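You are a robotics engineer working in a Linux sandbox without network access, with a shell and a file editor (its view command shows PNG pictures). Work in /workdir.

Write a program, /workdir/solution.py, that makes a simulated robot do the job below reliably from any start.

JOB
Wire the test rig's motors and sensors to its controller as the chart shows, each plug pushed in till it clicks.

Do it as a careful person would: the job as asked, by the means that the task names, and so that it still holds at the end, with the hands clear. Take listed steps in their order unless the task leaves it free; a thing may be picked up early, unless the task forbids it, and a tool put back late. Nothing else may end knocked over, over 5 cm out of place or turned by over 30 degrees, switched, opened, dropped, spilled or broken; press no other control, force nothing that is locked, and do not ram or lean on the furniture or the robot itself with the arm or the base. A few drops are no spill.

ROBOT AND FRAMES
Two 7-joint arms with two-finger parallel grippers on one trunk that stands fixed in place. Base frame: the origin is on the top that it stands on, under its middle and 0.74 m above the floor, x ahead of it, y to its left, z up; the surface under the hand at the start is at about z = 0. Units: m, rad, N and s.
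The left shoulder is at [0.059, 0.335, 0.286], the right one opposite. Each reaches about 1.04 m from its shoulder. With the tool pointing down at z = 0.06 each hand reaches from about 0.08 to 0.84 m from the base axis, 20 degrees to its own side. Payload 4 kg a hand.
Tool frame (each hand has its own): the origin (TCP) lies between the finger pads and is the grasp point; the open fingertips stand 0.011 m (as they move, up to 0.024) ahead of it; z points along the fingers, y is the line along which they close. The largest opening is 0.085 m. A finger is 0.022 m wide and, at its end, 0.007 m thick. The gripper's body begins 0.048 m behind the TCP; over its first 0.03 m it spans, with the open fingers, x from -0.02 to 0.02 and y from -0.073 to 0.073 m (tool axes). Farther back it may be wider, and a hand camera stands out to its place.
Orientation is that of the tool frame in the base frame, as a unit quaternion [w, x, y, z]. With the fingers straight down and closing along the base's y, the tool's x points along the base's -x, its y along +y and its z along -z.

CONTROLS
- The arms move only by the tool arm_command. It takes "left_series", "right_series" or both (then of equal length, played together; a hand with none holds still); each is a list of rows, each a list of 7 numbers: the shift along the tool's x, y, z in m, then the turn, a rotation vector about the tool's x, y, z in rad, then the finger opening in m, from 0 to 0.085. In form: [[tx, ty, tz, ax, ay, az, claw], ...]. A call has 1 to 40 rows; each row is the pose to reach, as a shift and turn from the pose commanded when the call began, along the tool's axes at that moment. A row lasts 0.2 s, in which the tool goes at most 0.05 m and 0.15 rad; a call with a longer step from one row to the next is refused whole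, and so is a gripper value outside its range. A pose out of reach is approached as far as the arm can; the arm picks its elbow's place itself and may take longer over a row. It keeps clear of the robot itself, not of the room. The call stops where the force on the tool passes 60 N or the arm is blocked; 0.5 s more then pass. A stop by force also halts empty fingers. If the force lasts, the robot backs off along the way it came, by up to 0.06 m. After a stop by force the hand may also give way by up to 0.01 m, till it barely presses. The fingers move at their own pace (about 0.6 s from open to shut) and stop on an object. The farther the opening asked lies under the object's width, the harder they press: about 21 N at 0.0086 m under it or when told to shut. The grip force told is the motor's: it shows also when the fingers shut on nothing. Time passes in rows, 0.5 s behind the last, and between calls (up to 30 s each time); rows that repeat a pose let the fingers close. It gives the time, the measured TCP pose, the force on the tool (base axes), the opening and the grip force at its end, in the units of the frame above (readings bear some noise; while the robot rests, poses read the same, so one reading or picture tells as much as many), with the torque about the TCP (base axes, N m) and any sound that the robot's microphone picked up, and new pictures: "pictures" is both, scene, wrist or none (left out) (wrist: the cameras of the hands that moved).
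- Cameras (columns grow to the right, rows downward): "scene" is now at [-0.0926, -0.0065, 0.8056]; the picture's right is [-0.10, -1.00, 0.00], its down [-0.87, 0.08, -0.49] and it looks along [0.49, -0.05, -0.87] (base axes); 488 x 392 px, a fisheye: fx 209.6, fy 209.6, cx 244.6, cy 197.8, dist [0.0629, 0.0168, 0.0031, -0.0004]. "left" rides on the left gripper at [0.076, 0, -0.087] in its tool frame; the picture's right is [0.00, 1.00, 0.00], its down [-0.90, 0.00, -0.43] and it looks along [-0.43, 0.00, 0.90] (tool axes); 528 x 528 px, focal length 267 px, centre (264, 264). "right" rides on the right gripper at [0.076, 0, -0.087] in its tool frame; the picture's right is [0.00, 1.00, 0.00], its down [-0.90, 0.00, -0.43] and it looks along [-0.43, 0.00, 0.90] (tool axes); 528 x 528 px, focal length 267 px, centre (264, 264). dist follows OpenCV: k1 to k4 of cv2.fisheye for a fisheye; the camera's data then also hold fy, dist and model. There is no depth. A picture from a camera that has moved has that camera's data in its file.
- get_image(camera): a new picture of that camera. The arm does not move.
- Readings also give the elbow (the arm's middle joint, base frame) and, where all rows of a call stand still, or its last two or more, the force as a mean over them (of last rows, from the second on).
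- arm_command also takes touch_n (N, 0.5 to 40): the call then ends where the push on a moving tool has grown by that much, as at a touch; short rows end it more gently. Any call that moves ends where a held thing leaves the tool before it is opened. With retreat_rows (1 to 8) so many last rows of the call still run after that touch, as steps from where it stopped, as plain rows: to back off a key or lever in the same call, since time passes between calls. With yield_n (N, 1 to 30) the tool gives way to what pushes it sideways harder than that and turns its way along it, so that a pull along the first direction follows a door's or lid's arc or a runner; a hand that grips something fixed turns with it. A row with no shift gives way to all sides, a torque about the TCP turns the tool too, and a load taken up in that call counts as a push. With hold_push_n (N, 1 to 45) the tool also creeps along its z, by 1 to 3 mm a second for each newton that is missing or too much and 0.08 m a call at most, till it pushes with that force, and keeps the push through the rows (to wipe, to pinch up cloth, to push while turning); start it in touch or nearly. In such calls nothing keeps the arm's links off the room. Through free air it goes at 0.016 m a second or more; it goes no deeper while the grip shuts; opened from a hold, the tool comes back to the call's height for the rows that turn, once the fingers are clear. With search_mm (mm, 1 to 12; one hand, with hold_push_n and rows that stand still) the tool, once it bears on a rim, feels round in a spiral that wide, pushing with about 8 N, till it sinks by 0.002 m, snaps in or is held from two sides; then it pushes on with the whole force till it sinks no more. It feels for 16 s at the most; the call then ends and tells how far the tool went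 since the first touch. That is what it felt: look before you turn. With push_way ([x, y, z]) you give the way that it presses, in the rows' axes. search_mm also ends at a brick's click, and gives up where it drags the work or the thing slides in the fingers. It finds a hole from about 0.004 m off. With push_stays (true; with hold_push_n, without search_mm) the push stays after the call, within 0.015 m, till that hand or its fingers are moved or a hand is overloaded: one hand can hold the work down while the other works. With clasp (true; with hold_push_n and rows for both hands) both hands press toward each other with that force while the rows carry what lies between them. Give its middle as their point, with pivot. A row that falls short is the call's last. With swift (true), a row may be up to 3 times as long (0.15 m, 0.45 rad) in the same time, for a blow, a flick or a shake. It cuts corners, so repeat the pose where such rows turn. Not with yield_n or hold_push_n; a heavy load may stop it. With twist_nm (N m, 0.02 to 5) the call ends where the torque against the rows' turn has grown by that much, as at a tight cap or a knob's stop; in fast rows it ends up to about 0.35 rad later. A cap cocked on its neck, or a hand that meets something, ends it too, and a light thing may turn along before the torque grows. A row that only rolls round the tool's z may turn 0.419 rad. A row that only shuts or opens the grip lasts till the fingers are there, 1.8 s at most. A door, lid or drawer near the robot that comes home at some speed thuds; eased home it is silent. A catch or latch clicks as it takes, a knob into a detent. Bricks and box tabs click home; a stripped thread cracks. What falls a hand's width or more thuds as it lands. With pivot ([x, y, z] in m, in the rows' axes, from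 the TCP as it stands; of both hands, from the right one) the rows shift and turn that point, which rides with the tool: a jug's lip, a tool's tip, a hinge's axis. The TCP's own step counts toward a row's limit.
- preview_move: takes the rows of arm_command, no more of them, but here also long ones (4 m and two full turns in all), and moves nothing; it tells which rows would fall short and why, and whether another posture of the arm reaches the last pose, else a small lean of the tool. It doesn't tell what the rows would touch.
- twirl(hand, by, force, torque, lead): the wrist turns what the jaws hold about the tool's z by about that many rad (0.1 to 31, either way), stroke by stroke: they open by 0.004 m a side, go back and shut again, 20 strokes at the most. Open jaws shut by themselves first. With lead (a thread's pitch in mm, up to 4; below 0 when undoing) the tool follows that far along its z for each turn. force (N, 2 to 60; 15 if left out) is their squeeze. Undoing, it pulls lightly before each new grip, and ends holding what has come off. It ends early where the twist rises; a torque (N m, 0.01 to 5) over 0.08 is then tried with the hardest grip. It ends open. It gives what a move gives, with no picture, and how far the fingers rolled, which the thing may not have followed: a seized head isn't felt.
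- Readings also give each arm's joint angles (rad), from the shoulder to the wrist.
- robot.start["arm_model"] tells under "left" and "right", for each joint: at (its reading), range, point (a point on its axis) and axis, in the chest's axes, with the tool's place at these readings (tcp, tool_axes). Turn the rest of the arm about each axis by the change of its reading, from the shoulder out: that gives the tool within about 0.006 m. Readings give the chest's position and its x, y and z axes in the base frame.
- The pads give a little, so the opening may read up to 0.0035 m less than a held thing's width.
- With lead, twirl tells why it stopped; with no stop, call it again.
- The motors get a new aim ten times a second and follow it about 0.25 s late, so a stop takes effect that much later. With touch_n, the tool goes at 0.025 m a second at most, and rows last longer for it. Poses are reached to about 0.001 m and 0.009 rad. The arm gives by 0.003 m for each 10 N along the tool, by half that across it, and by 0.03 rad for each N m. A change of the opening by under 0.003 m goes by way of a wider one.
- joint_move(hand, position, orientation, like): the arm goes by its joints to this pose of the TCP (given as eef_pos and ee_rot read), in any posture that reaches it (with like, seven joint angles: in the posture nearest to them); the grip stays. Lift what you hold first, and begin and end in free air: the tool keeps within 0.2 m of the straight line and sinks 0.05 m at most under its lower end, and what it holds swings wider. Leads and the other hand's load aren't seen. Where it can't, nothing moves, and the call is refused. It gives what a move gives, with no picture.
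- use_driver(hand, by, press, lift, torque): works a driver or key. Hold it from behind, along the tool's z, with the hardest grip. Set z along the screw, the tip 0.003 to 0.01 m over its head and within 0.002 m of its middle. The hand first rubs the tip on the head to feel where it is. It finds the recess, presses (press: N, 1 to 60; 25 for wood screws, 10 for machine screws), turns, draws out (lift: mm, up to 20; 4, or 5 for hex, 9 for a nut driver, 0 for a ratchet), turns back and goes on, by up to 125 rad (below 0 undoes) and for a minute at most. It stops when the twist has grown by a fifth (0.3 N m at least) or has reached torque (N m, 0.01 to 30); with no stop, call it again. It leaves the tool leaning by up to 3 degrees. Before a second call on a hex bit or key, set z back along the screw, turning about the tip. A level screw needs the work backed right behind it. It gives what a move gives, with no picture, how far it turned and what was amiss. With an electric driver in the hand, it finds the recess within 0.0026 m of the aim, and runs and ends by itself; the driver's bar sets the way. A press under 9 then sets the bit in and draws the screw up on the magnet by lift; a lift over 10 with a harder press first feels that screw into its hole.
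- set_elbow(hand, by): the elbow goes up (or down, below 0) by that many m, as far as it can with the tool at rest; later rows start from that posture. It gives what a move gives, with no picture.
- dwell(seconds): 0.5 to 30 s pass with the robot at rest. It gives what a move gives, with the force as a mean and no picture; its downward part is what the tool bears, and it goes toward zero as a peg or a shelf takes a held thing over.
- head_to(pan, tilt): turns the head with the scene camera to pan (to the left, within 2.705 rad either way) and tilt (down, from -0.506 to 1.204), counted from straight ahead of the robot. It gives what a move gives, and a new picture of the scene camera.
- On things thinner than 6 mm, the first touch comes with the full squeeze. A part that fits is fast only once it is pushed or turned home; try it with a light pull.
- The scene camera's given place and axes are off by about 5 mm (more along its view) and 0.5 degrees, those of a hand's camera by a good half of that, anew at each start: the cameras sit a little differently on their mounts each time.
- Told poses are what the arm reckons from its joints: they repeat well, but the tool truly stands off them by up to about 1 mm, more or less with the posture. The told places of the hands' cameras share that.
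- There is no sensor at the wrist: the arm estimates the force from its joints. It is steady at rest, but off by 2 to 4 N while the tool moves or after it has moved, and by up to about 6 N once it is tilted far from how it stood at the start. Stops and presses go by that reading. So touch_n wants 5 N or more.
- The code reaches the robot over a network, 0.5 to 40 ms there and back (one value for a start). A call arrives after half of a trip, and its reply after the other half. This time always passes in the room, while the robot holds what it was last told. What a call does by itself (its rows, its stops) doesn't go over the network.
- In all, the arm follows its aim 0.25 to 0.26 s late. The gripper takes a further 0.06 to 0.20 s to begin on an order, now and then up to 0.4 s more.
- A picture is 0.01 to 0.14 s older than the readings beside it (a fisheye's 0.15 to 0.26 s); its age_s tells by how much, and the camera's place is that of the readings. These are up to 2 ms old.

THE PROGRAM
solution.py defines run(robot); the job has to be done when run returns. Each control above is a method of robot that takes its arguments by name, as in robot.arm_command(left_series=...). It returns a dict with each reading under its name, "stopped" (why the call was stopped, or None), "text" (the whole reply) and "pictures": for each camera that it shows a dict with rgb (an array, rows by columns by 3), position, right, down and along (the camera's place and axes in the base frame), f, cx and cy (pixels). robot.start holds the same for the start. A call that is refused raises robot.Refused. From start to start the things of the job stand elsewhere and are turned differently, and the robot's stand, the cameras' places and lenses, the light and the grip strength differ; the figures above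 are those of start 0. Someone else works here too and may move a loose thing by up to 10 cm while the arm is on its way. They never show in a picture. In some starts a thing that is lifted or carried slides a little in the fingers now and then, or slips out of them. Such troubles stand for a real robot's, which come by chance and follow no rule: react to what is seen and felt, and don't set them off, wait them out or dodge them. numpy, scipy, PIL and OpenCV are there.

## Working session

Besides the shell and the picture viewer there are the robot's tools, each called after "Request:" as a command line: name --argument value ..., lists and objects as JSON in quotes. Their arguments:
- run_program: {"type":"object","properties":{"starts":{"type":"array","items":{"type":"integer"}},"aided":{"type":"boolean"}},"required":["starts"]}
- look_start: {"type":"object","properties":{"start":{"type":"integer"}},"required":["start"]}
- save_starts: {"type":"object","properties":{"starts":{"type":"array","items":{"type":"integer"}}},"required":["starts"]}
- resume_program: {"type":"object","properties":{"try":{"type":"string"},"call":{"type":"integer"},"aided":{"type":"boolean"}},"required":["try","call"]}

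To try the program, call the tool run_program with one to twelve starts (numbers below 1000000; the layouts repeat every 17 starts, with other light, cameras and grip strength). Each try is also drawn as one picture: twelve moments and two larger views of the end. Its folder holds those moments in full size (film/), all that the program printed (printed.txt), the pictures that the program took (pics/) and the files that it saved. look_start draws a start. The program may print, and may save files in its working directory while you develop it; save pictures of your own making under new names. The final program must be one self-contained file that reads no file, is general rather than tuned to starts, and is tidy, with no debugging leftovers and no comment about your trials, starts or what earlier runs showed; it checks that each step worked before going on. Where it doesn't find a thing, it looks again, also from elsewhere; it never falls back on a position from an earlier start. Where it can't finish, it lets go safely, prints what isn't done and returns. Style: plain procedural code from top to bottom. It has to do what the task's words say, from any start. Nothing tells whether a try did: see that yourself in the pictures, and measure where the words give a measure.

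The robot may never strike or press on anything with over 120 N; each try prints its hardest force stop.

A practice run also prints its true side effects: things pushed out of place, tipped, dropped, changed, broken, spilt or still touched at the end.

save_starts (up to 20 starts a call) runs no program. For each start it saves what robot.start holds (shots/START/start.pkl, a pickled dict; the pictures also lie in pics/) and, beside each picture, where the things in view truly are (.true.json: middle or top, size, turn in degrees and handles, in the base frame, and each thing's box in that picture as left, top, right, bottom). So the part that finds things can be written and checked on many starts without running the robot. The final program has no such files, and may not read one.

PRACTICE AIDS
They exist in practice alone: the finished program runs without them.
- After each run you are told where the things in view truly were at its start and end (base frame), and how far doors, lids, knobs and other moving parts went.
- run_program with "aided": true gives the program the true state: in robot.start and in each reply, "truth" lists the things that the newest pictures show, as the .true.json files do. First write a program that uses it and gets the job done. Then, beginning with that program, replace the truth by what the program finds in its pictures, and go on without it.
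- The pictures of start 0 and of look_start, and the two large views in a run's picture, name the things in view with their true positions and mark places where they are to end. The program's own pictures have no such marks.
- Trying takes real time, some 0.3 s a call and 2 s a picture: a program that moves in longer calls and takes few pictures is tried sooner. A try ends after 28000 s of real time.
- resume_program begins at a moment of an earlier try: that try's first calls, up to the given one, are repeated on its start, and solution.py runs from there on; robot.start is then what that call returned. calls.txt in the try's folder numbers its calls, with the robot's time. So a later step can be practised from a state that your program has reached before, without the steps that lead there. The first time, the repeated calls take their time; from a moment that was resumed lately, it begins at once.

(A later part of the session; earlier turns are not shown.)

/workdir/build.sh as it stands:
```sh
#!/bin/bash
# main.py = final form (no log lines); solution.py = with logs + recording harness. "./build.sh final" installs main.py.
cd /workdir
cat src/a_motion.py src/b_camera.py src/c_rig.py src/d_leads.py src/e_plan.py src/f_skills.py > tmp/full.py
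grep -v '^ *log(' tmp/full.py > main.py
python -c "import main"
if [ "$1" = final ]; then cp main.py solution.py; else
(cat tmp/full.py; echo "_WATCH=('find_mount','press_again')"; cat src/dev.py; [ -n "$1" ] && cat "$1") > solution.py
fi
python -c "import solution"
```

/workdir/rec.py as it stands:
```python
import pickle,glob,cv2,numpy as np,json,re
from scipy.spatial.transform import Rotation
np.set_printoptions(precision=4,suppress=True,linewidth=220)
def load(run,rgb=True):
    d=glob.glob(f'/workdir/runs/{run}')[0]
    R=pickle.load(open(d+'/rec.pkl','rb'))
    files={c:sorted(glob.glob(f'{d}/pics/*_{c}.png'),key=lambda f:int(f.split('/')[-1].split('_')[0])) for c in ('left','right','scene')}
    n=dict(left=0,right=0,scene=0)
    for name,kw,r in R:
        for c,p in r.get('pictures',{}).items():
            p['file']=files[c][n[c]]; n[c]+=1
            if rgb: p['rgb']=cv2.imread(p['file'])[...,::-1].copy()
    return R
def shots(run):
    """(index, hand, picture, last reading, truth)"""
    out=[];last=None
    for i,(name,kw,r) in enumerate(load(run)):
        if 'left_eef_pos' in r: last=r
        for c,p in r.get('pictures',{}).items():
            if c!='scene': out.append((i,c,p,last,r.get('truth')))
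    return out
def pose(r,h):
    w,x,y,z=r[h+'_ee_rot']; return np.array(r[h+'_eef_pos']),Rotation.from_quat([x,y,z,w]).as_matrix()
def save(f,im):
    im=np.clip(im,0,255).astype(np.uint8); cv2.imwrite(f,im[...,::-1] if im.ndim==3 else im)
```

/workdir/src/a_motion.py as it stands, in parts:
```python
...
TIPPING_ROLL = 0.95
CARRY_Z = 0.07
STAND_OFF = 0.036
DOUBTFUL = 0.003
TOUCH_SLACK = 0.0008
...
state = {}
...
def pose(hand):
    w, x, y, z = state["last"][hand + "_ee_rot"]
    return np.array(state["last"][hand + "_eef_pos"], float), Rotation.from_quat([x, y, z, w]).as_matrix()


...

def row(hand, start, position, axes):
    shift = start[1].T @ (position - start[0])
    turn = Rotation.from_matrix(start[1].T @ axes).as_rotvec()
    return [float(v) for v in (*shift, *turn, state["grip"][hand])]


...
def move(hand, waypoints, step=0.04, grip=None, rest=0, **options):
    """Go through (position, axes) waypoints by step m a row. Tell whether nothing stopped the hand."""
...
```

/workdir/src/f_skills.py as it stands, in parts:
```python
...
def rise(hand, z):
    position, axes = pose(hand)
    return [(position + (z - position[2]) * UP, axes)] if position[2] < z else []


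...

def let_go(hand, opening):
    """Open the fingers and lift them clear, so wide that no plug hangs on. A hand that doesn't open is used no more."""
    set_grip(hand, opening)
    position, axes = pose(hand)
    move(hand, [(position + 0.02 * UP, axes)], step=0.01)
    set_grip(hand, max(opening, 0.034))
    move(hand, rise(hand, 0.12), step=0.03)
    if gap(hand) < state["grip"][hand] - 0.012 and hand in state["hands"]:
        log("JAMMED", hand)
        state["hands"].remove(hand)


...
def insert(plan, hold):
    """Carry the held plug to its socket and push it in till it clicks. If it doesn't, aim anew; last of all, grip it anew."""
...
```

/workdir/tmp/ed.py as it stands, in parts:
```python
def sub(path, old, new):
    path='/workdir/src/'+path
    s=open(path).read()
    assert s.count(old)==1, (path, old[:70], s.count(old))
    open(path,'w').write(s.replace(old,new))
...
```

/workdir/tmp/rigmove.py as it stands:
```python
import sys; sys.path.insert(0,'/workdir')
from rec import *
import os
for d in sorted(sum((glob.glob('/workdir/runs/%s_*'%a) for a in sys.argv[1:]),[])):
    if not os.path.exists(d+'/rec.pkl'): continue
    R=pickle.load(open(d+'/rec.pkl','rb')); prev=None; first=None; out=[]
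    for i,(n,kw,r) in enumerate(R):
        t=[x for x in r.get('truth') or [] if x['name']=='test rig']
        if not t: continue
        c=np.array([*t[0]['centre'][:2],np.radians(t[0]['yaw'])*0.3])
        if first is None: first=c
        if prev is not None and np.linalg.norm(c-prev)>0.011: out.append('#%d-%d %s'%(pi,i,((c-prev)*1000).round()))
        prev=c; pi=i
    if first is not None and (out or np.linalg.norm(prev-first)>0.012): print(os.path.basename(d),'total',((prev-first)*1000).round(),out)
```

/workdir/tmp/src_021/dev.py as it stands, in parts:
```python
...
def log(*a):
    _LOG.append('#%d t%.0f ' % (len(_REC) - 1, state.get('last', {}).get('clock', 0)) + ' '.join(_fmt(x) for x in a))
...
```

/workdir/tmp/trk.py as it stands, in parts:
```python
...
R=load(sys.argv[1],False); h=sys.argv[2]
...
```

```bash
cd /workdir && cat src/e_plan.py
```

```text
# ---------------------------------------------------------------- what the hands can do

def seat(socket, short=0.0):
    """A plug's place in a socket, or so many m short of it."""
    return {"at": rig_point(-BODY[0] / 2 - short, socket["left"], SOCKET_Z), "yaw": state["rig"]["yaw"]}


def grip_of(thing):
    """How a thing is taken: a plug by its body, unless it says by its boot, or a spot of cable."""
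    return thing.get("by", "body")


def grasp_pose(thing, pitch, roll=0.0):
    """The hand's pose for taking a plug, or a spot of cable, from the table."""
    axes, grip = tool(thing["yaw"], pitch, roll), GRIPS[grip_of(thing)]
    z = max(grip["z"], 0.0004 + 0.015 * abs(np.sin(roll))) + 0.011 * abs(np.sin(pitch))
    return beside(thing, grip["ahead"], 0.0, z) - TIP * axes[:, 2], axes


def carrying_pose(plug, pitch):
    """The hand's pose when the plug that it took from the table is at this place."""
    position, axes = grasp_pose(plug, pitch)
    return position + (plug["at"][2] - BODY[2] / 2) * UP, axes


def within_reach(hand, position, axes):
    """Whether an arm reaches a pose without leaning back, with room between the hand and the robot's mast and arms."""
    wrist = position - WRIST * axes[:, 2] - state["shoulder"][hand]
    if (not 0.252 < np.linalg.norm(wrist) < 0.725 or np.linalg.norm(wrist - UPPER_ARM * UP) < 0.26
            or abs(wrap(yaw_of(axes) + SIDE[hand] * 1.3)) > 2.2):
        return False
    points = position + np.vstack([HAND_OUTLINE, WRIST_OUTLINE]) @ axes.T
    posts = [(np.zeros(3), 0.06), (state["shoulder"][hand], 0.065), (state["shoulder"][OTHER[hand]], 0.075)]
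    return all(np.linalg.norm((points - post)[:, :2], axis=1).min() > radius for post, radius in posts)


def clear_of_rig(position, axes):
    """Whether the hand has room beside the rig, the plugs in it and the chart, and stays over the work area."""
    points = np.stack(rig_coordinates(position + np.vstack([HAND_OUTLINE, WRIST_OUTLINE]) @ axes.T), 1)
    boxes = [(0, 0.3, 0.0, RIG_LENGTH / 2, BOARD_HEIGHT), (0.14, 0.4, 0.0, 0.22, 0.5)]
    for socket in state["sockets"]:
        boxes += [(0, 0.3, socket["left"], 0.028, RIG_HEIGHT), (0.015, 0.3, socket["left"], 0.028, RIG_HEIGHT + 0.016)]
        if socket["filled"]:
            boxes.append((-0.036, 0, socket["left"], 0.009, SOCKET_Z + 0.008))
    front, back, middle, half, top = np.array(boxes).T[..., None]
    ahead, left, z = points.T
    outside = np.maximum([np.maximum(front - ahead, ahead - back), abs(left - middle) - half, z - top], 0)
    return abs(left[:len(HAND_OUTLINE)]).max() < 0.49 and np.linalg.norm(outside, axis=0).min() > 0.004


def has_room(hand, position, axes):
    return (within_reach(hand, position, axes) and within_reach(hand, position + 0.08 * UP, axes)
            and clear_of_rig(position, axes))


def can_take(hand, thing, pitch, roll=0.0):
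    return has_room(hand, *grasp_pose(thing, pitch, roll))


def can_insert(hand, socket, pitch):
    return pitch >= 0 and all(within_reach(hand, *carrying_pose(seat(socket, short), pitch))
                              for short in (-0.004, STAND_OFF))


def lean_cost(pitch, roll):
    return 0.6 * abs(pitch - PITCHES[0]) + 0.4 * abs(roll) + 2 * abs(pitch * roll) + 0.3 * (abs(roll) > 0.35)


def dark_on_top(patch, plug, aheads, lefts):
    """The share of a part of a plug's top that another cable hides."""
    return (read_map(patch, "dark", beside(plug, *np.meshgrid(aheads, lefts), BODY[2])) > 0.4).mean()


def crowding(patch, plugs, thing):
    """What lies in the fingers' way round a plug or a spot of cable: 0 for nothing, 1 or more if it is blocked."""
    by = grip_of(thing)
    middle, inner = GRIPS[by]["ahead"], GRIPS[by]["opening"] / 2
    ahead, left = np.meshgrid(middle + np.linspace(-0.013, 0.013, 14), inner + np.linspace(-0.001, 0.01, 8))
    under_fingers = beside(thing, np.vstack([ahead, ahead]), np.vstack([left, -left]), 0.003)
    cables = (read_map(patch, "dark", under_fingers) * read_map(patch, "open", under_fingers) > 0.6).mean()
    along = np.linspace(-BODY[0] / 2 - BOOT, BODY[0] / 2 + NOSE, 20)
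    outline = np.outer([-1, 0, 1], np.where(abs(along) < 0.013, BODY[1] / 2, 0.0045))
    room = 1.0
    for other in plugs:
        if by == "cable" or np.linalg.norm(other["at"] - thing["at"]) > 0.004:
            offset = beside(other, np.tile(along, (3, 1)), outline) - thing["at"]
            room = min(room, np.maximum(abs(offset @ heading(thing["yaw"]) - middle) - 0.011,
                                        abs(offset @ leftward(thing["yaw"])) - inner - 0.007).min())
    blocked = 1.0 if room < 0.0015 else 0.2 * (room < 0.005)
    if by == "cable":
        return blocked + 25 * cables
    covered = 12 * dark_on_top(patch, thing, np.linspace(-0.009, 0.010, 14), np.linspace(-0.005, 0.005, 8))
    if patch["cell"] < 0.001:
        covered += 20 * max(dark_on_top(patch, thing, np.linspace(-0.012, 0.012, 25), side * np.linspace(0.005, 0.0065, 3))
                            for side in (-1, 1))
    return blocked + min(2 * cables, 0.4) + min(covered, 1.0) * (by == "body")


def alongside(patch, way, offset):
    """Where it is dark to the left and to the right of a cable."""
    fine = np.concatenate([np.linspace(a, b, 3, endpoint=False) for a, b in zip(way, way[1:])])
    across = np.cross(np.gradient(fine, axis=0), UP)
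    across *= offset / np.linalg.norm(across, axis=1, keepdims=True)
    return 1 * (read_map(patch, "dark", np.array([fine + across, fine - across])) > 0.5)


def crossings(patch, way):
    """How many other strands cross a cable."""
    return np.sum(np.diff(alongside(patch, way, 0.008)) > 0, 1).min()


def loops_over(points, side=0):
    """How many finished leads reach with their loops over any of these points; with a side, only those on the other one."""
    ahead, left, _ = rig_coordinates(points)
    count = 0
    for device, port in state["pairs"]:
        middle, half = (device["left"] + port["left"]) / 2, abs(device["left"] - port["left"]) / 2
        if device["filled"] and port["filled"] and side * middle <= 0:
            count += np.any((abs(left - middle) < half + 0.02) & (ahead > -np.sqrt((CABLE / 2) ** 2 - half ** 2)))
    return count


def free_room(patch, plug, way):
    """For each cell of the table, the distance to the nearest thing other than this lead."""
    taken = ((patch["dark"] > 0.5) | (cv2.blur(paleness(patch), (3, 3)) > 0.45) | ~patch["open"]).astype(np.uint8)
    own = [(beside(plug, ahead), 0.011) for ahead in (-0.02, -0.012, 0.0, 0.012, 0.02)]
    for point, radius in own + [(point, 0.0045) for point in way[:50]]:
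        offset = at_height(patch["view"], point, patch["points"][0, 0, 2]) - patch["points"][0, 0]
        cell = [int(round(offset @ axis / patch["cell"])) for axis in (leftward(patch["yaw"]), heading(patch["yaw"]))]
        cv2.circle(taken, cell, int(round(radius / patch["cell"])), 0, -1)
    return cv2.distanceTransform(1 - taken, cv2.DIST_L2, 5) * patch["cell"]


def moved_along(held, plug, spot):
    """Where the held part of a lead gets to when its plug goes to a spot."""
    behind = np.linalg.norm((held["at"] - plug["at"])[:2])
    return dict(held, at=beside(spot, -behind, 0.0, held["at"][2]), yaw=spot["yaw"])


def laying_pose(plan, spot):
    """The hand's pose for laying its load on a spot: as it was taken, or leaning far over to tip a plug."""
    if "tipping" not in plan:
        return grasp_pose(moved_along(plan["held"], plan["plug"], spot), plan["pitch"], plan["roll"])
    axes = tool(spot["yaw"], 0.0, plan["tipping"])
    return beside(spot, GRIPS["boot"]["ahead"], 0.0, 0.012) - TIP * axes[:, 2], axes


def likely_spots(scene, plan):
    """Places to which a plug could be shifted: their cost, the place, and the yaw that it will spring back to."""
    patch, plug, held, way = scene["patch"], plan["plug"], plan["held"], plan["way"]
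    room, strands = free_room(patch, plug, way), crossings(patch, way)
    behind = np.linalg.norm((held["at"] - plug["at"])[:2])
    pivot = way[min(len(way) - 1, 30 + int(behind / 0.007))]
    root = seat(plan["anchor"], 0.07)["at"] if plan["anchor"] else None
    spots = []
    for offset in (np.indices((25, 25)).reshape(2, -1).T - 12) * 0.015:
        at = plug["at"] + [*offset, 0.0]
        spot = {"at": at, "yaw": np.arctan2(*(plug["at"] - at if behind > 0.09 else at - pivot)[1::-1])}
        end = moved_along(held, plug, spot)["at"]
        if np.linalg.norm(offset) < 0.035 or abs(wrap(spot["yaw"] - held["yaw"])) > 1.3 or min(at[0], end[0]) < 0.08:
            continue
        if root is not None and np.linalg.norm(end - root) > max(0.29 - behind, np.linalg.norm(held["at"] - root)):
            continue
        free = read_map(patch, room, beside(spot, np.linspace(-0.025, 0.02, 5))).min()
        tail = read_map(patch, room, beside(spot, np.linspace(-0.065, -0.03, 6))).min()
        outward = max(0.0, rig_coordinates(held["at"])[0] - rig_coordinates(end)[0])
        pushed = max(0.0, np.linalg.norm(plug["at"] - pivot) - np.linalg.norm(at - pivot)) * (behind <= 0.09)
        cost = (2 * np.linalg.norm(offset) + 3 * pushed + 40 * max(0, 0.028 - free) + 20 * max(0, 0.012 - tail)
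                + 15 * max(0, rig_coordinates(at)[0] + 0.09) + 3 * outward * min(strands, 3))
        for bend in (0.0,) if grip_of(held) == "cable" else (0.0, 0.5, -0.5):
            spots.append((cost + 0.6 * abs(bend), dict(spot, yaw=wrap(spot["yaw"] + bend)), wrap(spot["yaw"] + bend / 2)))
    return spots


def clear_spot(scene, plan):
    """A free place to lay a plug, from which a hand can take it to its socket, or at least shift it on."""
    inserters = [(hand, pitch) for pitch in PITCHES for hand in state["hands"] if can_insert(hand, plan["socket"], pitch)]
    spots = likely_spots(scene, plan)
    ranked = [(cost, spot, yaw, inserters) for cost, spot, yaw in spots]
    ranked += [(cost + 2.5 + abs(yaw), spot, yaw, [(hand, PITCHES[0]) for hand in state["hands"]])
               for cost, spot, yaw in spots]
    for cost, spot, yaw, takers in sorted(ranked, key=lambda entry: entry[0]):
        margins = [{"at": spot["at"] + 0.015 * heading(turn), "yaw": yaw} for turn in np.arange(4) * np.pi / 2]
        if (has_room(plan["hand"], *laying_pose(plan, spot))
                and all(any(can_take(hand, near, pitch) for hand, pitch in takers) for near in margins)):
            return cost, spot
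    return np.inf, None


def options(scene, task):
    """Ways to get on with a task: push its plug in, or first shift it by its body, its boot or its cable."""
    plug, way = task["plug"], task["way"]
    boot, found = dict(plug, by="boot"), []
    leans = sorted(((pitch, roll) for pitch in PITCHES + (-0.15, -0.3) for roll in ROLLS), key=lambda lean: lean_cost(*lean))
    for hand in state["hands"]:
        usable = [lean for lean in leans if can_take(hand, plug, *lean)]
        direct = [lean for lean in usable if task["certain"] and can_insert(hand, task["socket"], lean[0])]
        found += [(1.0 * (abs(lean[1]) > 0.3), "insert", plug, hand, *lean) for lean in direct[:3]]
        found += [(0.35, "shift", plug, hand, *lean) for lean in usable[:2]]
        found += [(0.55, "shift", boot, hand, *lean) for lean in leans
                  if abs(lean[0]) < 0.2 and abs(lean[1]) < 0.25 and can_take(hand, boot, *lean)][:2]
        for k in range(3, min(len(way) - 3, 57), 2):
            spot = {"at": way[k] * [1, 1, 0] + 0.002 * UP, "yaw": np.arctan2(*(way[k - 3] - way[k + 3])[1::-1]), "by": "cable"}
            if can_take(hand, spot, 0.0):
                company = alongside(scene["patch"], way[max(k - 7, 2):k + 8], 0.0055).mean()
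                found.append((0.8 + 0.012 * k + 5 * company + 1.5 * loops_over(spot["at"]), "shift", spot, hand, 0.0, 0.0))
    plans = []
    for cost, action, held, hand, pitch, roll in found:
        crowded = crowding(scene["patch"], scene["plugs"], held)
        cost += task["cost"] + lean_cost(pitch, roll) + crowded + 1.5 * (crowded >= 1)
        cost += sum(0.8 for at, step in state["failures"]
                    if step in (action, grip_of(held)) and np.linalg.norm(at - held["at"]) < 0.015)
        plans.append(dict(task, cost=cost, action=action, held=held, hand=hand, pitch=pitch, roll=roll))
    return plans


# ---------------------------------------------------------------- which plug goes where

def best_matching(costs, without=()):
    """The cheapest way to join the plugs in pairs, but for some: its cost and its pairs."""
    indices = [index for index in range(len(costs)) if index not in without]
    return min((sum(costs[pair] for pair in pairs), pairs) for pairs in matchings(indices))


def least_sum(costs):
    return costs[linear_sum_assignment(costs)].sum()


def recall(known, plugs):
    """The odds against each plug being the one sought, from (plug, odds) as they were known before."""
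    moves, odds = np.zeros((max(len(known), len(plugs)), len(plugs))), np.zeros(max(len(known), len(plugs)))
    for j, (before, odds[j]) in enumerate(known):
        moves[j] = [2 * np.log1p(np.sum((plug["at"] - before["at"]) ** 2) / 0.01 ** 2) for plug in plugs]
    return np.array([min(odds[j] + moves[j, k] + least_sum(np.delete(np.delete(moves, j, 0), k, 1)) for j in range(len(odds)))
                     for k in range(len(plugs))]) - least_sum(moves)


def plug_at_end(way):
    """Where an unseen plug should lie, at the start of this way."""
    yaw = np.arctan2(*(way[0] - way[4])[1::-1])
    return {"at": way[0] * [1, 1, 0] + (BODY[0] / 2 + BOOT) * heading(yaw) + BODY[2] / 2 * UP, "yaw": yaw}


def finishing_task(scene, anchor, socket):
    """Find the free end of the lead that sits in one socket of a pair, by its cable and by what has moved."""
    plugs, task = scene["plugs"], {"socket": socket, "anchor": anchor, "known": anchor["known"], "certain": False, "cost": 0.0}
    traced, likeliest = trace(scene["patch"], scene["layer"], seat(anchor), plugs)
    unseen = dict(task, plug=plug_at_end(likeliest[::-1]), way=likeliest[::-1])
    if not plugs:
        return unseen
    recalled = recall(anchor["known"], plugs)
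    odds = recalled + [min(traced[k][0], POOR_WAY) + best_matching(scene["costs"], [k])[0] for k in range(len(plugs))]
    k, odds = odds.argmin(), odds - odds.min()
    cost, way = traced[k]
    log("totals", np.sort(odds)[1:3], cost, recalled[k])
    if way is None and scene["missing"] and recalled[k] > 2.5:
        return unseen
    certain = np.sum(odds < 3) == 1 and cost + recalled[k] < NO_WAY + 2.5 and (way is not None or not scene["missing"])
    if certain or not scene["missing"]:
        task["known"] = list(zip(plugs, np.minimum(odds if certain else recalled - recalled.min(), 12)))
    likely = state["doubts"] > 5 and np.sum(odds < 3 - 0.25 * state["doubts"]) <= 1
    return dict(task, plug=plugs[k], way=scene["likeliest"][k] if way is None else way[::-1], certain=certain or likely)


def starting_task(scene, k, pair, side):
    """The first end of a loose lead. The device's end comes first, and so do leads that finished loops would bury."""
    plugs, costs = scene["plugs"], scene["costs"]
    odds = np.array([np.inf if j == k else costs[k, j] + best_matching(costs, [k, j])[0] for j in range(len(plugs))])
    odds -= best_matching(costs)[0]
    way = scene["traced"][k][odds.argmin()][1] if odds.min() < 1 else None
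    way = scene["likeliest"][k] if way is None else way
    ahead, left, _ = rig_coordinates(np.array([plugs[k]["at"], *way]))
    socket = pair[0] if side * (left[0] - left[-1]) > 0 else pair[1]
    pushed = max(0.0, 0.31 - np.linalg.norm(way[-1] - seat(socket, 0.05)["at"]))
    cost = (3 * pushed + 20 * np.clip(-ahead.max(), 0.03, 0.08) - 12 * ahead.mean() + 1.5 * (ahead[-1] > -0.015)
            + 2.0 * (socket is pair[1]) + 3.0 * (loops_over(way, side) > 1))
    known = [(plugs[j], min(odds[j], 8.0)) for j in range(len(plugs)) if j != k]
    return {"plug": plugs[k], "way": way, "socket": socket, "anchor": None, "known": known, "certain": True, "cost": cost}


def list_tasks(scene):
    """What could be done next: the free end of a half-wired lead, else the first end of a loose one, side by side in turn."""
    patch, plugs = scene["patch"], scene["plugs"]
    scene["layer"] = cable_layer(patch, plugs)
    traces = [trace(patch, scene["layer"], plug, plugs) for plug in plugs]
    scene["traced"], scene["likeliest"] = [each[0] for each in traces], [each[1] for each in traces]
    costs = np.array([[min(cost, POOR_WAY) for cost, _ in each] for each in scene["traced"]])
    scene["costs"] = (costs + costs.T) / 2
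    begun = [pair if pair[0]["filled"] else pair[::-1] for pair in state["pairs"] if pair[0]["filled"] != pair[1]["filled"]]
    tasks = [finishing_task(scene, *pair) for pair in begun]
    for side in () if begun else (1, -1):
        pairs = [(device, port) for device, port in state["pairs"] if side * (device["left"] - port["left"]) > 0]
        waiting = [pair for pair in pairs if not pair[0]["filled"]]
        for k in range(len(plugs) if waiting else 0):
            task = starting_task(scene, k, max(waiting, key=lambda pair: side * pair[1]["left"]), side)
            tasks.append(dict(task, cost=task["cost"] + 1.2 * len(pairs) - 1.8 * len(waiting)))
    return tasks
```

```bash
cd /workdir && cat tmp/verify.py; for r in 020 021 022 023; do python tmp/verify.py $r; done; ls runs | tail -50 | tr '\n' ' '
```

```text
# verify.py RUNPREFIX: wiring from the truth of the last overview of aided runs
import sys,glob,os; sys.path.insert(0,'/workdir')
from rec import *
N={.265:'ARM',.185:'WHL',.066:'A',.033:'B',0:'1',-.033:'2',-.066:'3',-.135:'TCH',-.2:'COL',-.265:'RNG'}
GOOD={frozenset(p) for p in (('ARM','B'),('WHL','A'),('RNG','1'),('TCH','2'),('COL','3'))}
for pre in sys.argv[1:]:
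  for d in sorted(glob.glob(f'/workdir/runs/{pre}_start*')):
    run=os.path.basename(d); R=load(run,False)
    T=[r['truth'] for n,kw,r in R if n=='get_image' and r.get('truth')][-1]
    rig=[t for t in T if t['name']=='test rig'][0]; yaw=np.radians(rig['yaw']+90); leads=[]; depth=[]
    for t in T:
        if t['name']=='black lead': leads.append([])
        if t['name']=='lead plug':
            v=np.array(t['centre'])-rig['centre']; a=v[0]*np.cos(yaw)+v[1]*np.sin(yaw); l=-v[0]*np.sin(yaw)+v[1]*np.cos(yaw)
            leads[-1].append(N[min(N,key=lambda k:abs(k-l))] if t['centre'][2]>0.03 else 'loose'); depth.append((l,a))
    depth=np.array(depth); res=depth[:,1]-np.polyval(np.polyfit(*depth.T,1),depth[:,0])
    print(run,'OK ' if {frozenset(l) for l in leads}==GOOD else 'BAD '+str(leads),'depth %.1f'%(depth[:,1].mean()*1000),'res %.1f..%.1f'%(res.min()*1000,res.max()*1000))
020_start43 OK  depth -70.5 res -1.1..0.7
020_start46 OK  depth -70.8 res -1.2..0.9
020_start51 OK  depth -70.9 res -0.4..0.6
020_start53 OK  depth -71.6 res -1.0..0.9
020_start54 OK  depth -70.7 res -1.2..1.1
020_start55 OK  depth -70.6 res -2.0..0.9
020_start60 OK  depth -70.5 res -0.8..0.8
020_start62 OK  depth -70.8 res -1.3..1.0
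020_start63 OK  depth -70.6 res -0.9..0.7
020_start64 OK  depth -70.6 res -1.1..0.7
020_start65 OK  depth -71.5 res -1.0..0.7
020_start67 OK  depth -71.2 res -0.9..0.6
021_start68 OK  depth -71.3 res -0.8..0.5
021_start71 OK  depth -70.9 res -1.4..0.9
021_start72 OK  depth -70.4 res -1.0..0.7
021_start75 OK  depth -70.7 res -0.5..0.7
021_start76 OK  depth -71.1 res -1.3..1.0
021_start78 OK  depth -70.6 res -0.9..0.9
021_start81 BAD [['1', 'RNG'], ['ARM', 'loose'], ['WHL', 'A'], ['2', 'TCH'], ['3', 'COL']] depth -83.6 res -104.3..13.9
021_start82 OK  depth -70.8 res -1.1..0.7
021_start84 BAD [['loose', 'loose'], ['loose', 'loose'], ['WHL', 'loose'], ['loose', 'loose'], ['3', 'COL']] depth -197.8 res -159.9..147.7
021_start85 OK  depth -70.9 res -0.7..0.5
021_start88 OK  depth -70.7 res -0.5..0.4
021_start89 OK  depth -70.3 res -0.5..0.5
022_start20 OK  depth -71.4 res -1.6..1.3
022_start41 OK  depth -70.5 res -0.9..0.9
022_start68 OK  depth -70.2 res -0.9..0.3
022_start71 OK  depth -71.1 res -1.1..1.0
022_start81 OK  depth -71.3 res -0.9..0.9
022_start84 OK  depth -71.0 res -1.0..0.8
023_start101 OK  depth -71.1 res -0.6..0.4
023_start102 OK  depth -70.1 res -0.8..0.2
023_start90 OK  depth -70.9 res -0.8..0.9
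023_start91 OK  depth -70.5 res -0.4..0.3
023_start92 OK  depth -71.0 res -1.3..0.8
023_start93 OK  depth -71.6 res -1.5..0.7
023_start94 OK  depth -70.9 res -2.9..0.8
023_start95 OK  depth -70.7 res -0.8..0.9
023_start96 OK  depth -71.1 res -0.6..0.5
023_start97 OK  depth -70.6 res -0.5..0.5
023_start98 OK  depth -70.5 res -0.5..0.7
023_start99 OK  depth -70.9 res -1.6..0.6
019_start40 019_start41 019_start42 019_start44 019_start46 019_start47 019_start48 019_start49 020_start43 020_start46 020_start51 020_start53 020_start54 020_start55 020_start60 020_start62 020_start63 020_start64 020_start65 020_start67 021_start68 021_start71 021_start72 021_start75 021_start76 021_start78 021_start81 021_start82 021_start84 021_start85 021_start88 021_start89 022_start20 022_start41 022_start68 022_start71 022_start81 022_start84 023_start101 023_start102 023_start90 023_start91 023_start92 023_start93 023_start94 023_start95 023_start96 023_start97 023_start98 023_start99 
```

```bash
cd /workdir && cat tmp/trk.py; python tmp/lg.py 023_start94 170 200 | cut -c1-260
```

```text
import sys; sys.path.insert(0,'/workdir')
from rec import *
R=load(sys.argv[1],False); h=sys.argv[2]
for rng in sys.argv[3:]:
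    a,b=map(int,rng.split('-')); print()
    for i in range(a,b+1):
        n,kw,r=R[i]
        if h+'_eef_pos' not in r: continue
        p,A=pose(r,h); tip=p+0.0245*A[:,2]
        t=[x for x in r.get('truth') or [] if x['name']=='lead plug']
        t=min(t,key=lambda x:np.linalg.norm(np.array(x['centre'])-tip)) if t else {}
        print(i,tip,'roll %.2f'%np.arcsin(A[2,1]),r[h+'_finger_gap'],r[h+'_ft_force'],bool(r['stopped']),t.get('centre'),t.get('foot_top_z'),t.get('tilt'))
#174 shift right [.273 .046 .002] 1.22 by:cable p . r . s -.031 c 1.37 T [.305 .126] 1.57 | board [5.5 8.4] .026 | tot [26.3 26.3] 1.22 . | gap 0.0033 tips 0.0008
#197 insert right [.311 .123] 1. p .08 r . s -.031 c .116 T | board [12.2 -27.0] -28.6 | tot [25.7 25.7] 1.77 .
```

```bash
cd /workdir && python tmp/trk.py 023_start94 right 178-196; cat > tmp/hook.py <<'E'
import sys,glob,os; sys.path.insert(0,'/workdir')
from rec import *
import collections
tot=0; H=[]
for pre in sys.argv[1:]:
  for d in sorted(glob.glob(f'/workdir/runs/{pre}_start*')):
    run=os.path.basename(d)
    try: R=load(run,False)
    except Exception as e: continue
    for i,(n,kw,r) in enumerate(R):
        if n!='arm_command' or 'refused' in r or i<2: continue
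        h='left' if 'left_series' in kw else 'right'
        rows=kw[h+'_series']
        if 'left_eef_pos' not in R[i-1][2]: continue
        if abs(rows[-1][6]-0.034)<1e-6 and abs(r[h+'_eef_pos'][2]-0.12)<0.01:
            f=np.array(r[h+'_ft_force'])-np.array(R[i-1][2][h+'_ft_force']); tot+=1
            H.append((np.linalg.norm(f),run,i,h,f,np.array(r[h+'_ft_force'])))
print(tot,np.percentile([x[0] for x in H],[50,90,99]))
for x in sorted(H,key=lambda x:-x[0])[:12]: print(x)
E
python tmp/hook.py 019 020 021 022 023; python tmp/rigmove.py 023 | tail -20
```

```text
178 [0.2697 0.0482 0.0009] roll 0.00 0.0128 [0.2, -1.0, 0.4] False [0.388, 0.068, 0.036] [0.029, 0.043] 90
179 [0.2697 0.0482 0.0008] roll -0.01 0.0033 [-0.1, -0.9, 0.3] False [0.388, 0.068, 0.036] [0.029, 0.043] 90
180 [ 0.3051 -0.0175  0.0201] roll 0.01 0.0033 [-0.4, 0.7, 1.3] False [0.39, -0.063, 0.036] [0.029, 0.043] 90
181 [ 0.3052 -0.0167  0.003 ] roll -0.00 0.0033 [-0.6, 0.0, 0.6] False [0.39, -0.063, 0.036] [0.029, 0.043] 90
182 [ 0.3054 -0.0167  0.0027] roll -0.00 0.0112 [0.9, 0.2, -0.2] False [0.39, -0.063, 0.036] [0.029, 0.043] 90
183 [ 0.3054 -0.0174  0.0231] roll -0.01 0.0112 [-0.4, 0.5, 0.8] False [0.39, -0.063, 0.036] [0.029, 0.043] 90
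184 [ 0.3054 -0.0169  0.0232] roll -0.01 0.0348 [0.2, 1.8, 0.7] False [0.39, -0.063, 0.036] [0.029, 0.043] 90
185 [ 0.3056 -0.0138  0.094 ] roll -0.01 0.0352 [2.6, 7.6, -0.7] False [0.39, -0.063, 0.036] [0.029, 0.043] 90
186 [ 0.3052 -0.0168  0.1422] roll 0.00 0.0337 [1.9, 3.2, -11.5] False [0.368, 0.035, 0.044] [0.033, 0.056] 78
187 [ 0.2629 -0.0025  0.3298] roll -0.00 0.0851 [0.3, 0.1, -0.5] False [0.367, 0.037, 0.037] [0.029, 0.044] 88
189 [0.3349 0.1469 0.1066] roll 0.00 0.0851 [0.6, 0.0, 0.9] False [0.36, 0.157, 0.036] [0.029, 0.043] 91
191 [0.3358 0.1469 0.1475] roll 0.01 0.0851 [0.7, 0.4, 0.8] False [0.36, 0.157, 0.036] [0.029, 0.043] 91
192 [ 0.3503 -0.033   0.1077] roll -0.01 0.0851 [0.5, -0.7, 1.3] False [0.38, -0.092, 0.036] [0.029, 0.043] 89
194 [ 0.3508 -0.0325  0.1465] roll -0.00 0.0851 [1.2, -0.3, 0.5] False [0.38, -0.092, 0.036] [0.029, 0.043] 89
195 [ 0.3654 -0.2126  0.108 ] roll -0.00 0.0851 [1.0, -0.5, 0.9] False [0.392, -0.226, 0.036] [0.029, 0.043] 90
612 [1.5248 2.609  3.7001]
(np.float64(6.43117407632541), '023_start94', 185, 'right', array([ 2.4,  5.8, -1.4]), array([ 2.6,  7.6, -0.7]))
(np.float64(5.209606511052442), '020_start63', 280, 'right', array([3.3, 2.9, 2.8]), array([-0.6,  1.8,  2.1]))
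(np.float64(4.532107677449864), '023_start98', 173, 'right', array([-4.3, -0.3,  1.4]), array([-2.8,  0.7,  0.7]))
(np.float64(4.267317658670374), '021_start71', 279, 'left', array([ 1.4, -2.9, -2.8]), array([ 1.5, -4.3, -3.4]))
(np.float64(3.8470768123342687), '020_start64', 142, 'left', array([ 3.8, -0.6,  0. ]), array([ 1.3, -1.4, -1. ]))
(np.float64(3.7775653535048206), '021_start72', 261, 'left', array([-2.3, -1.3,  2.7]), array([-0.5, -2.9,  0. ]))
(np.float64(3.7107950630558943), '023_start96', 269, 'left', array([-3. , -0.6,  2.1]), array([ 0.7, -1.1,  1.1]))
(np.float64(3.6138621999185303), '022_start84', 283, 'right', array([ 2.1, -2.4, -1.7]), array([ 0.3, -1. , -2.3]))
(np.float64(3.6083237105337433), '021_start71', 384, 'left', array([-1. , -2.9,  1.9]), array([-0.1, -0.8, -0.8]))
(np.float64(3.5735136770411273), '021_start82', 50, 'left', array([-1.9, -0.4, -3. ]), array([-0.5,  1.7, -1.3]))
(np.float64(3.5071355833500366), '021_start84', 298, 'left', array([-2.3, -2.6, -0.5]), array([ 0.4, -1.1, -0.9]))
(np.float64(3.3376638536557275), '021_start84', 317, 'left', array([ 3.1, -0.3,  1.2]), array([ 1.6, -1.7,  0.1]))
023_start94 total [-13. -25.  21.] ['#185-186 [-14. -25.  21.]']
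```

```bash
cd /workdir && cat tmp/rigmove.py; for r in 019 020 021 022 023; do python tmp/rigmove.py $r | cut -c1-220; done
```

```text
import sys; sys.path.insert(0,'/workdir')
from rec import *
import os
for d in sorted(sum((glob.glob('/workdir/runs/%s_*'%a) for a in sys.argv[1:]),[])):
    if not os.path.exists(d+'/rec.pkl'): continue
    R=pickle.load(open(d+'/rec.pkl','rb')); prev=None; first=None; out=[]
    for i,(n,kw,r) in enumerate(R):
        t=[x for x in r.get('truth') or [] if x['name']=='test rig']
        if not t: continue
        c=np.array([*t[0]['centre'][:2],np.radians(t[0]['yaw'])*0.3])
        if first is None: first=c
        if prev is not None and np.linalg.norm(c-prev)>0.011: out.append('#%d-%d %s'%(pi,i,((c-prev)*1000).round()))
        prev=c; pi=i
    if first is not None and (out or np.linalg.norm(prev-first)>0.012): print(os.path.basename(d),'total',((prev-first)*1000).round(),out)
019_start37 total [-38.  15. -47.] ['#199-200 [-40.  11. -42.]']
019_start38 total [ 3. -1. 16.] ['#264-265 [-8. -3. 10.]']
019_start42 total [-14.  18.   0.] ['#339-345 [-14.  18.   0.]']
020_start53 total [ 26.   6. -21.] ['#32-33 [ 21.   6. -26.]']
020_start63 total [12. -1. 16.] ['#31-32 [11. -1. 16.]']
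021_start81 total [ 13.   5. -10.] []
021_start84 total [ 51.   2. -37.] []
022_start81 total [ -8.  14. -16.] ['#290-291 [-10.  14. -16.]']
023_start94 total [-13. -25.  21.] ['#185-186 [-14. -25.  21.]']
```

```bash
cd /workdir && cp -r src tmp/src_023 && cd tmp && cat > e30.py <<'E'
from ed import *
sub('a_motion.py','''def row(hand, start, position, axes):''','''def force(hand):
    return np.array(state["last"][hand + "_ft_force"], float)


def row(hand, start, position, axes):''')
sub('f_skills.py','''def let_go(hand, opening):''','''def lift_clear(hand):
    """Raise an empty hand into free air. Where a cable has caught on a finger, give it slack so that it drops off."""
    for _ in range(3):
        before = force(hand)
        if move(hand, rise(hand, FREE_Z), step=0.02, touch_n=8):
            return
        position, axes = pose(hand)
        pull = (force(hand) - before) * [1, 1, 0]
        log("HOOKED", position, pull, state["last"]["stopped"])
        move(hand, [(position + 0.04 * pull / max(np.linalg.norm(pull), 4.0), axes)], step=0.01, touch_n=10)


def let_go(hand, opening):''')
sub('f_skills.py','''    move(hand, rise(hand, 0.12), step=0.03)
''','''    lift_clear(hand)
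''')
sub('a_motion.py','CARRY_Z = 0.07\n','CARRY_Z = 0.07\nFREE_Z = 0.17\n')
E
cat ed.py; python e30.py; cd ..; grep -n '0\.17\b\|0\.165' src/f_skills.py; ./build.sh; awk 'length>130' main.py | wc -l; awk '{print length}' main.py | sort -n | tail -5; python -m pyflakes main.py 2>&1 | head
```

```text
def sub(path, old, new):
    path='/workdir/src/'+path
    s=open(path).read()
    assert s.count(old)==1, (path, old[:70], s.count(old))
    open(path,'w').write(s.replace(old,new))
def fn(path, name, new):
    """replace a whole top-level function"""
    import re
    path='/workdir/src/'+path
    s=open(path).read()
    a=s.index('\ndef %s('%name)+1
    m=re.search(r'\n\n\n(?=def |# -----)',s[a:])
    b=a+m.start()+1 if m else len(s)
    open(path,'w').write(s[:a]+new.strip('\n')+'\n'+s[b:] if new.strip() else s[:a]+s[b+2:])
38:        move(hand, rise(hand, 0.17) + [(np.array([0.36, 0.05 * SIDE[hand], 0.36]), tool(0.0, 0.2)), park_pose(hand)])
49:    path = rise(hand, 0.17) if np.linalg.norm((pose(hand)[0] - position)[:2]) > 0.04 else []
53:    if position[2] < 0.17 and (path or pose(hand)[0][2] > 0.165):
54:        path.append((position + (0.17 - position[2]) * UP, axes))
0
127
127
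127
129
129
python3.13: No module named pyflakes
```

```bash
cd /workdir && sed -i '38s/0\.17/FREE_Z/;49s/0\.17/FREE_Z/;53s/0\.17/FREE_Z/;53s/0\.165/FREE_Z - 0.005/;54s/0\.17/FREE_Z/' src/f_skills.py && sed -n 35,56p src/f_skills.py && ./build.sh && python - <<'E'
import ast,re
s=open('/workdir/main.py').read()
t=ast.parse(s)
names=[n.name for n in t.body if isinstance(n,ast.FunctionDef)]+[x.id for n in t.body if isinstance(n,ast.Assign) for x in n.targets]
for n in t.body:
    if isinstance(n,(ast.Import,ast.ImportFrom)): names+=[a.asname or a.name for a in n.names]
print([n for n in names if len(re.findall(r'\b'+n+r'\b',s))<2])
for f in t.body:
    if isinstance(f,ast.FunctionDef):
        st={x.id for x in ast.walk(f) if isinstance(x,ast.Name) and isinstance(x.ctx,ast.Store)}|{a.arg for a in f.args.args}
        ld={x.id for x in ast.walk(f) if isinstance(x,ast.Name) and isinstance(x.ctx,ast.Load)}
        if st-ld-{'_'}: print(f.name,st-ld)
E
```

```text
def park(hand):
    """Take a hand out of the way. Tell whether it got there."""
    if np.linalg.norm(pose(hand)[0] - park_pose(hand)[0]) > 0.02:
        move(hand, rise(hand, FREE_Z) + [(np.array([0.36, 0.05 * SIDE[hand], 0.36]), tool(0.0, 0.2)), park_pose(hand)])
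        if not parked(hand) and pose(hand)[0][2] > 0.15:
            log("POSTURE", hand, np.array(state["last"][hand + "_joint angles"]))
            take_posture(hand)
    return np.linalg.norm(pose(hand)[0] - park_pose(hand)[0]) < 0.1


def bring(hand, position, axes, grip=None):
    """Take an empty hand to a pose by way of the free air over the table, the other hand out of the way."""
    if not park(OTHER[hand]):
        return False
    path = rise(hand, FREE_Z) if np.linalg.norm((pose(hand)[0] - position)[:2]) > 0.04 else []
    if path and grip == OPEN:
        move(hand, path)
        path = []
    if position[2] < FREE_Z and (path or pose(hand)[0][2] > FREE_Z - 0.005):
        path.append((position + (FREE_Z - position[2]) * UP, axes))
    return move(hand, path + [(position, axes)], grip=grip, rest=1)

['csr_matrix', 'dijkstra']
```

```bash
cd /workdir && sed -i '/^from scipy.sparse/d' src/a_motion.py && ./build.sh && head -8 main.py
```

```text
"""Wire a test rig's motors and sensors to its controller as the chart behind it shows."""
import cv2
import numpy as np
from scipy.ndimage import map_coordinates, maximum_filter, median_filter
from scipy.optimize import linear_sum_assignment
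from scipy.spatial.transform import Rotation

HANDS = ("left", "right")
```

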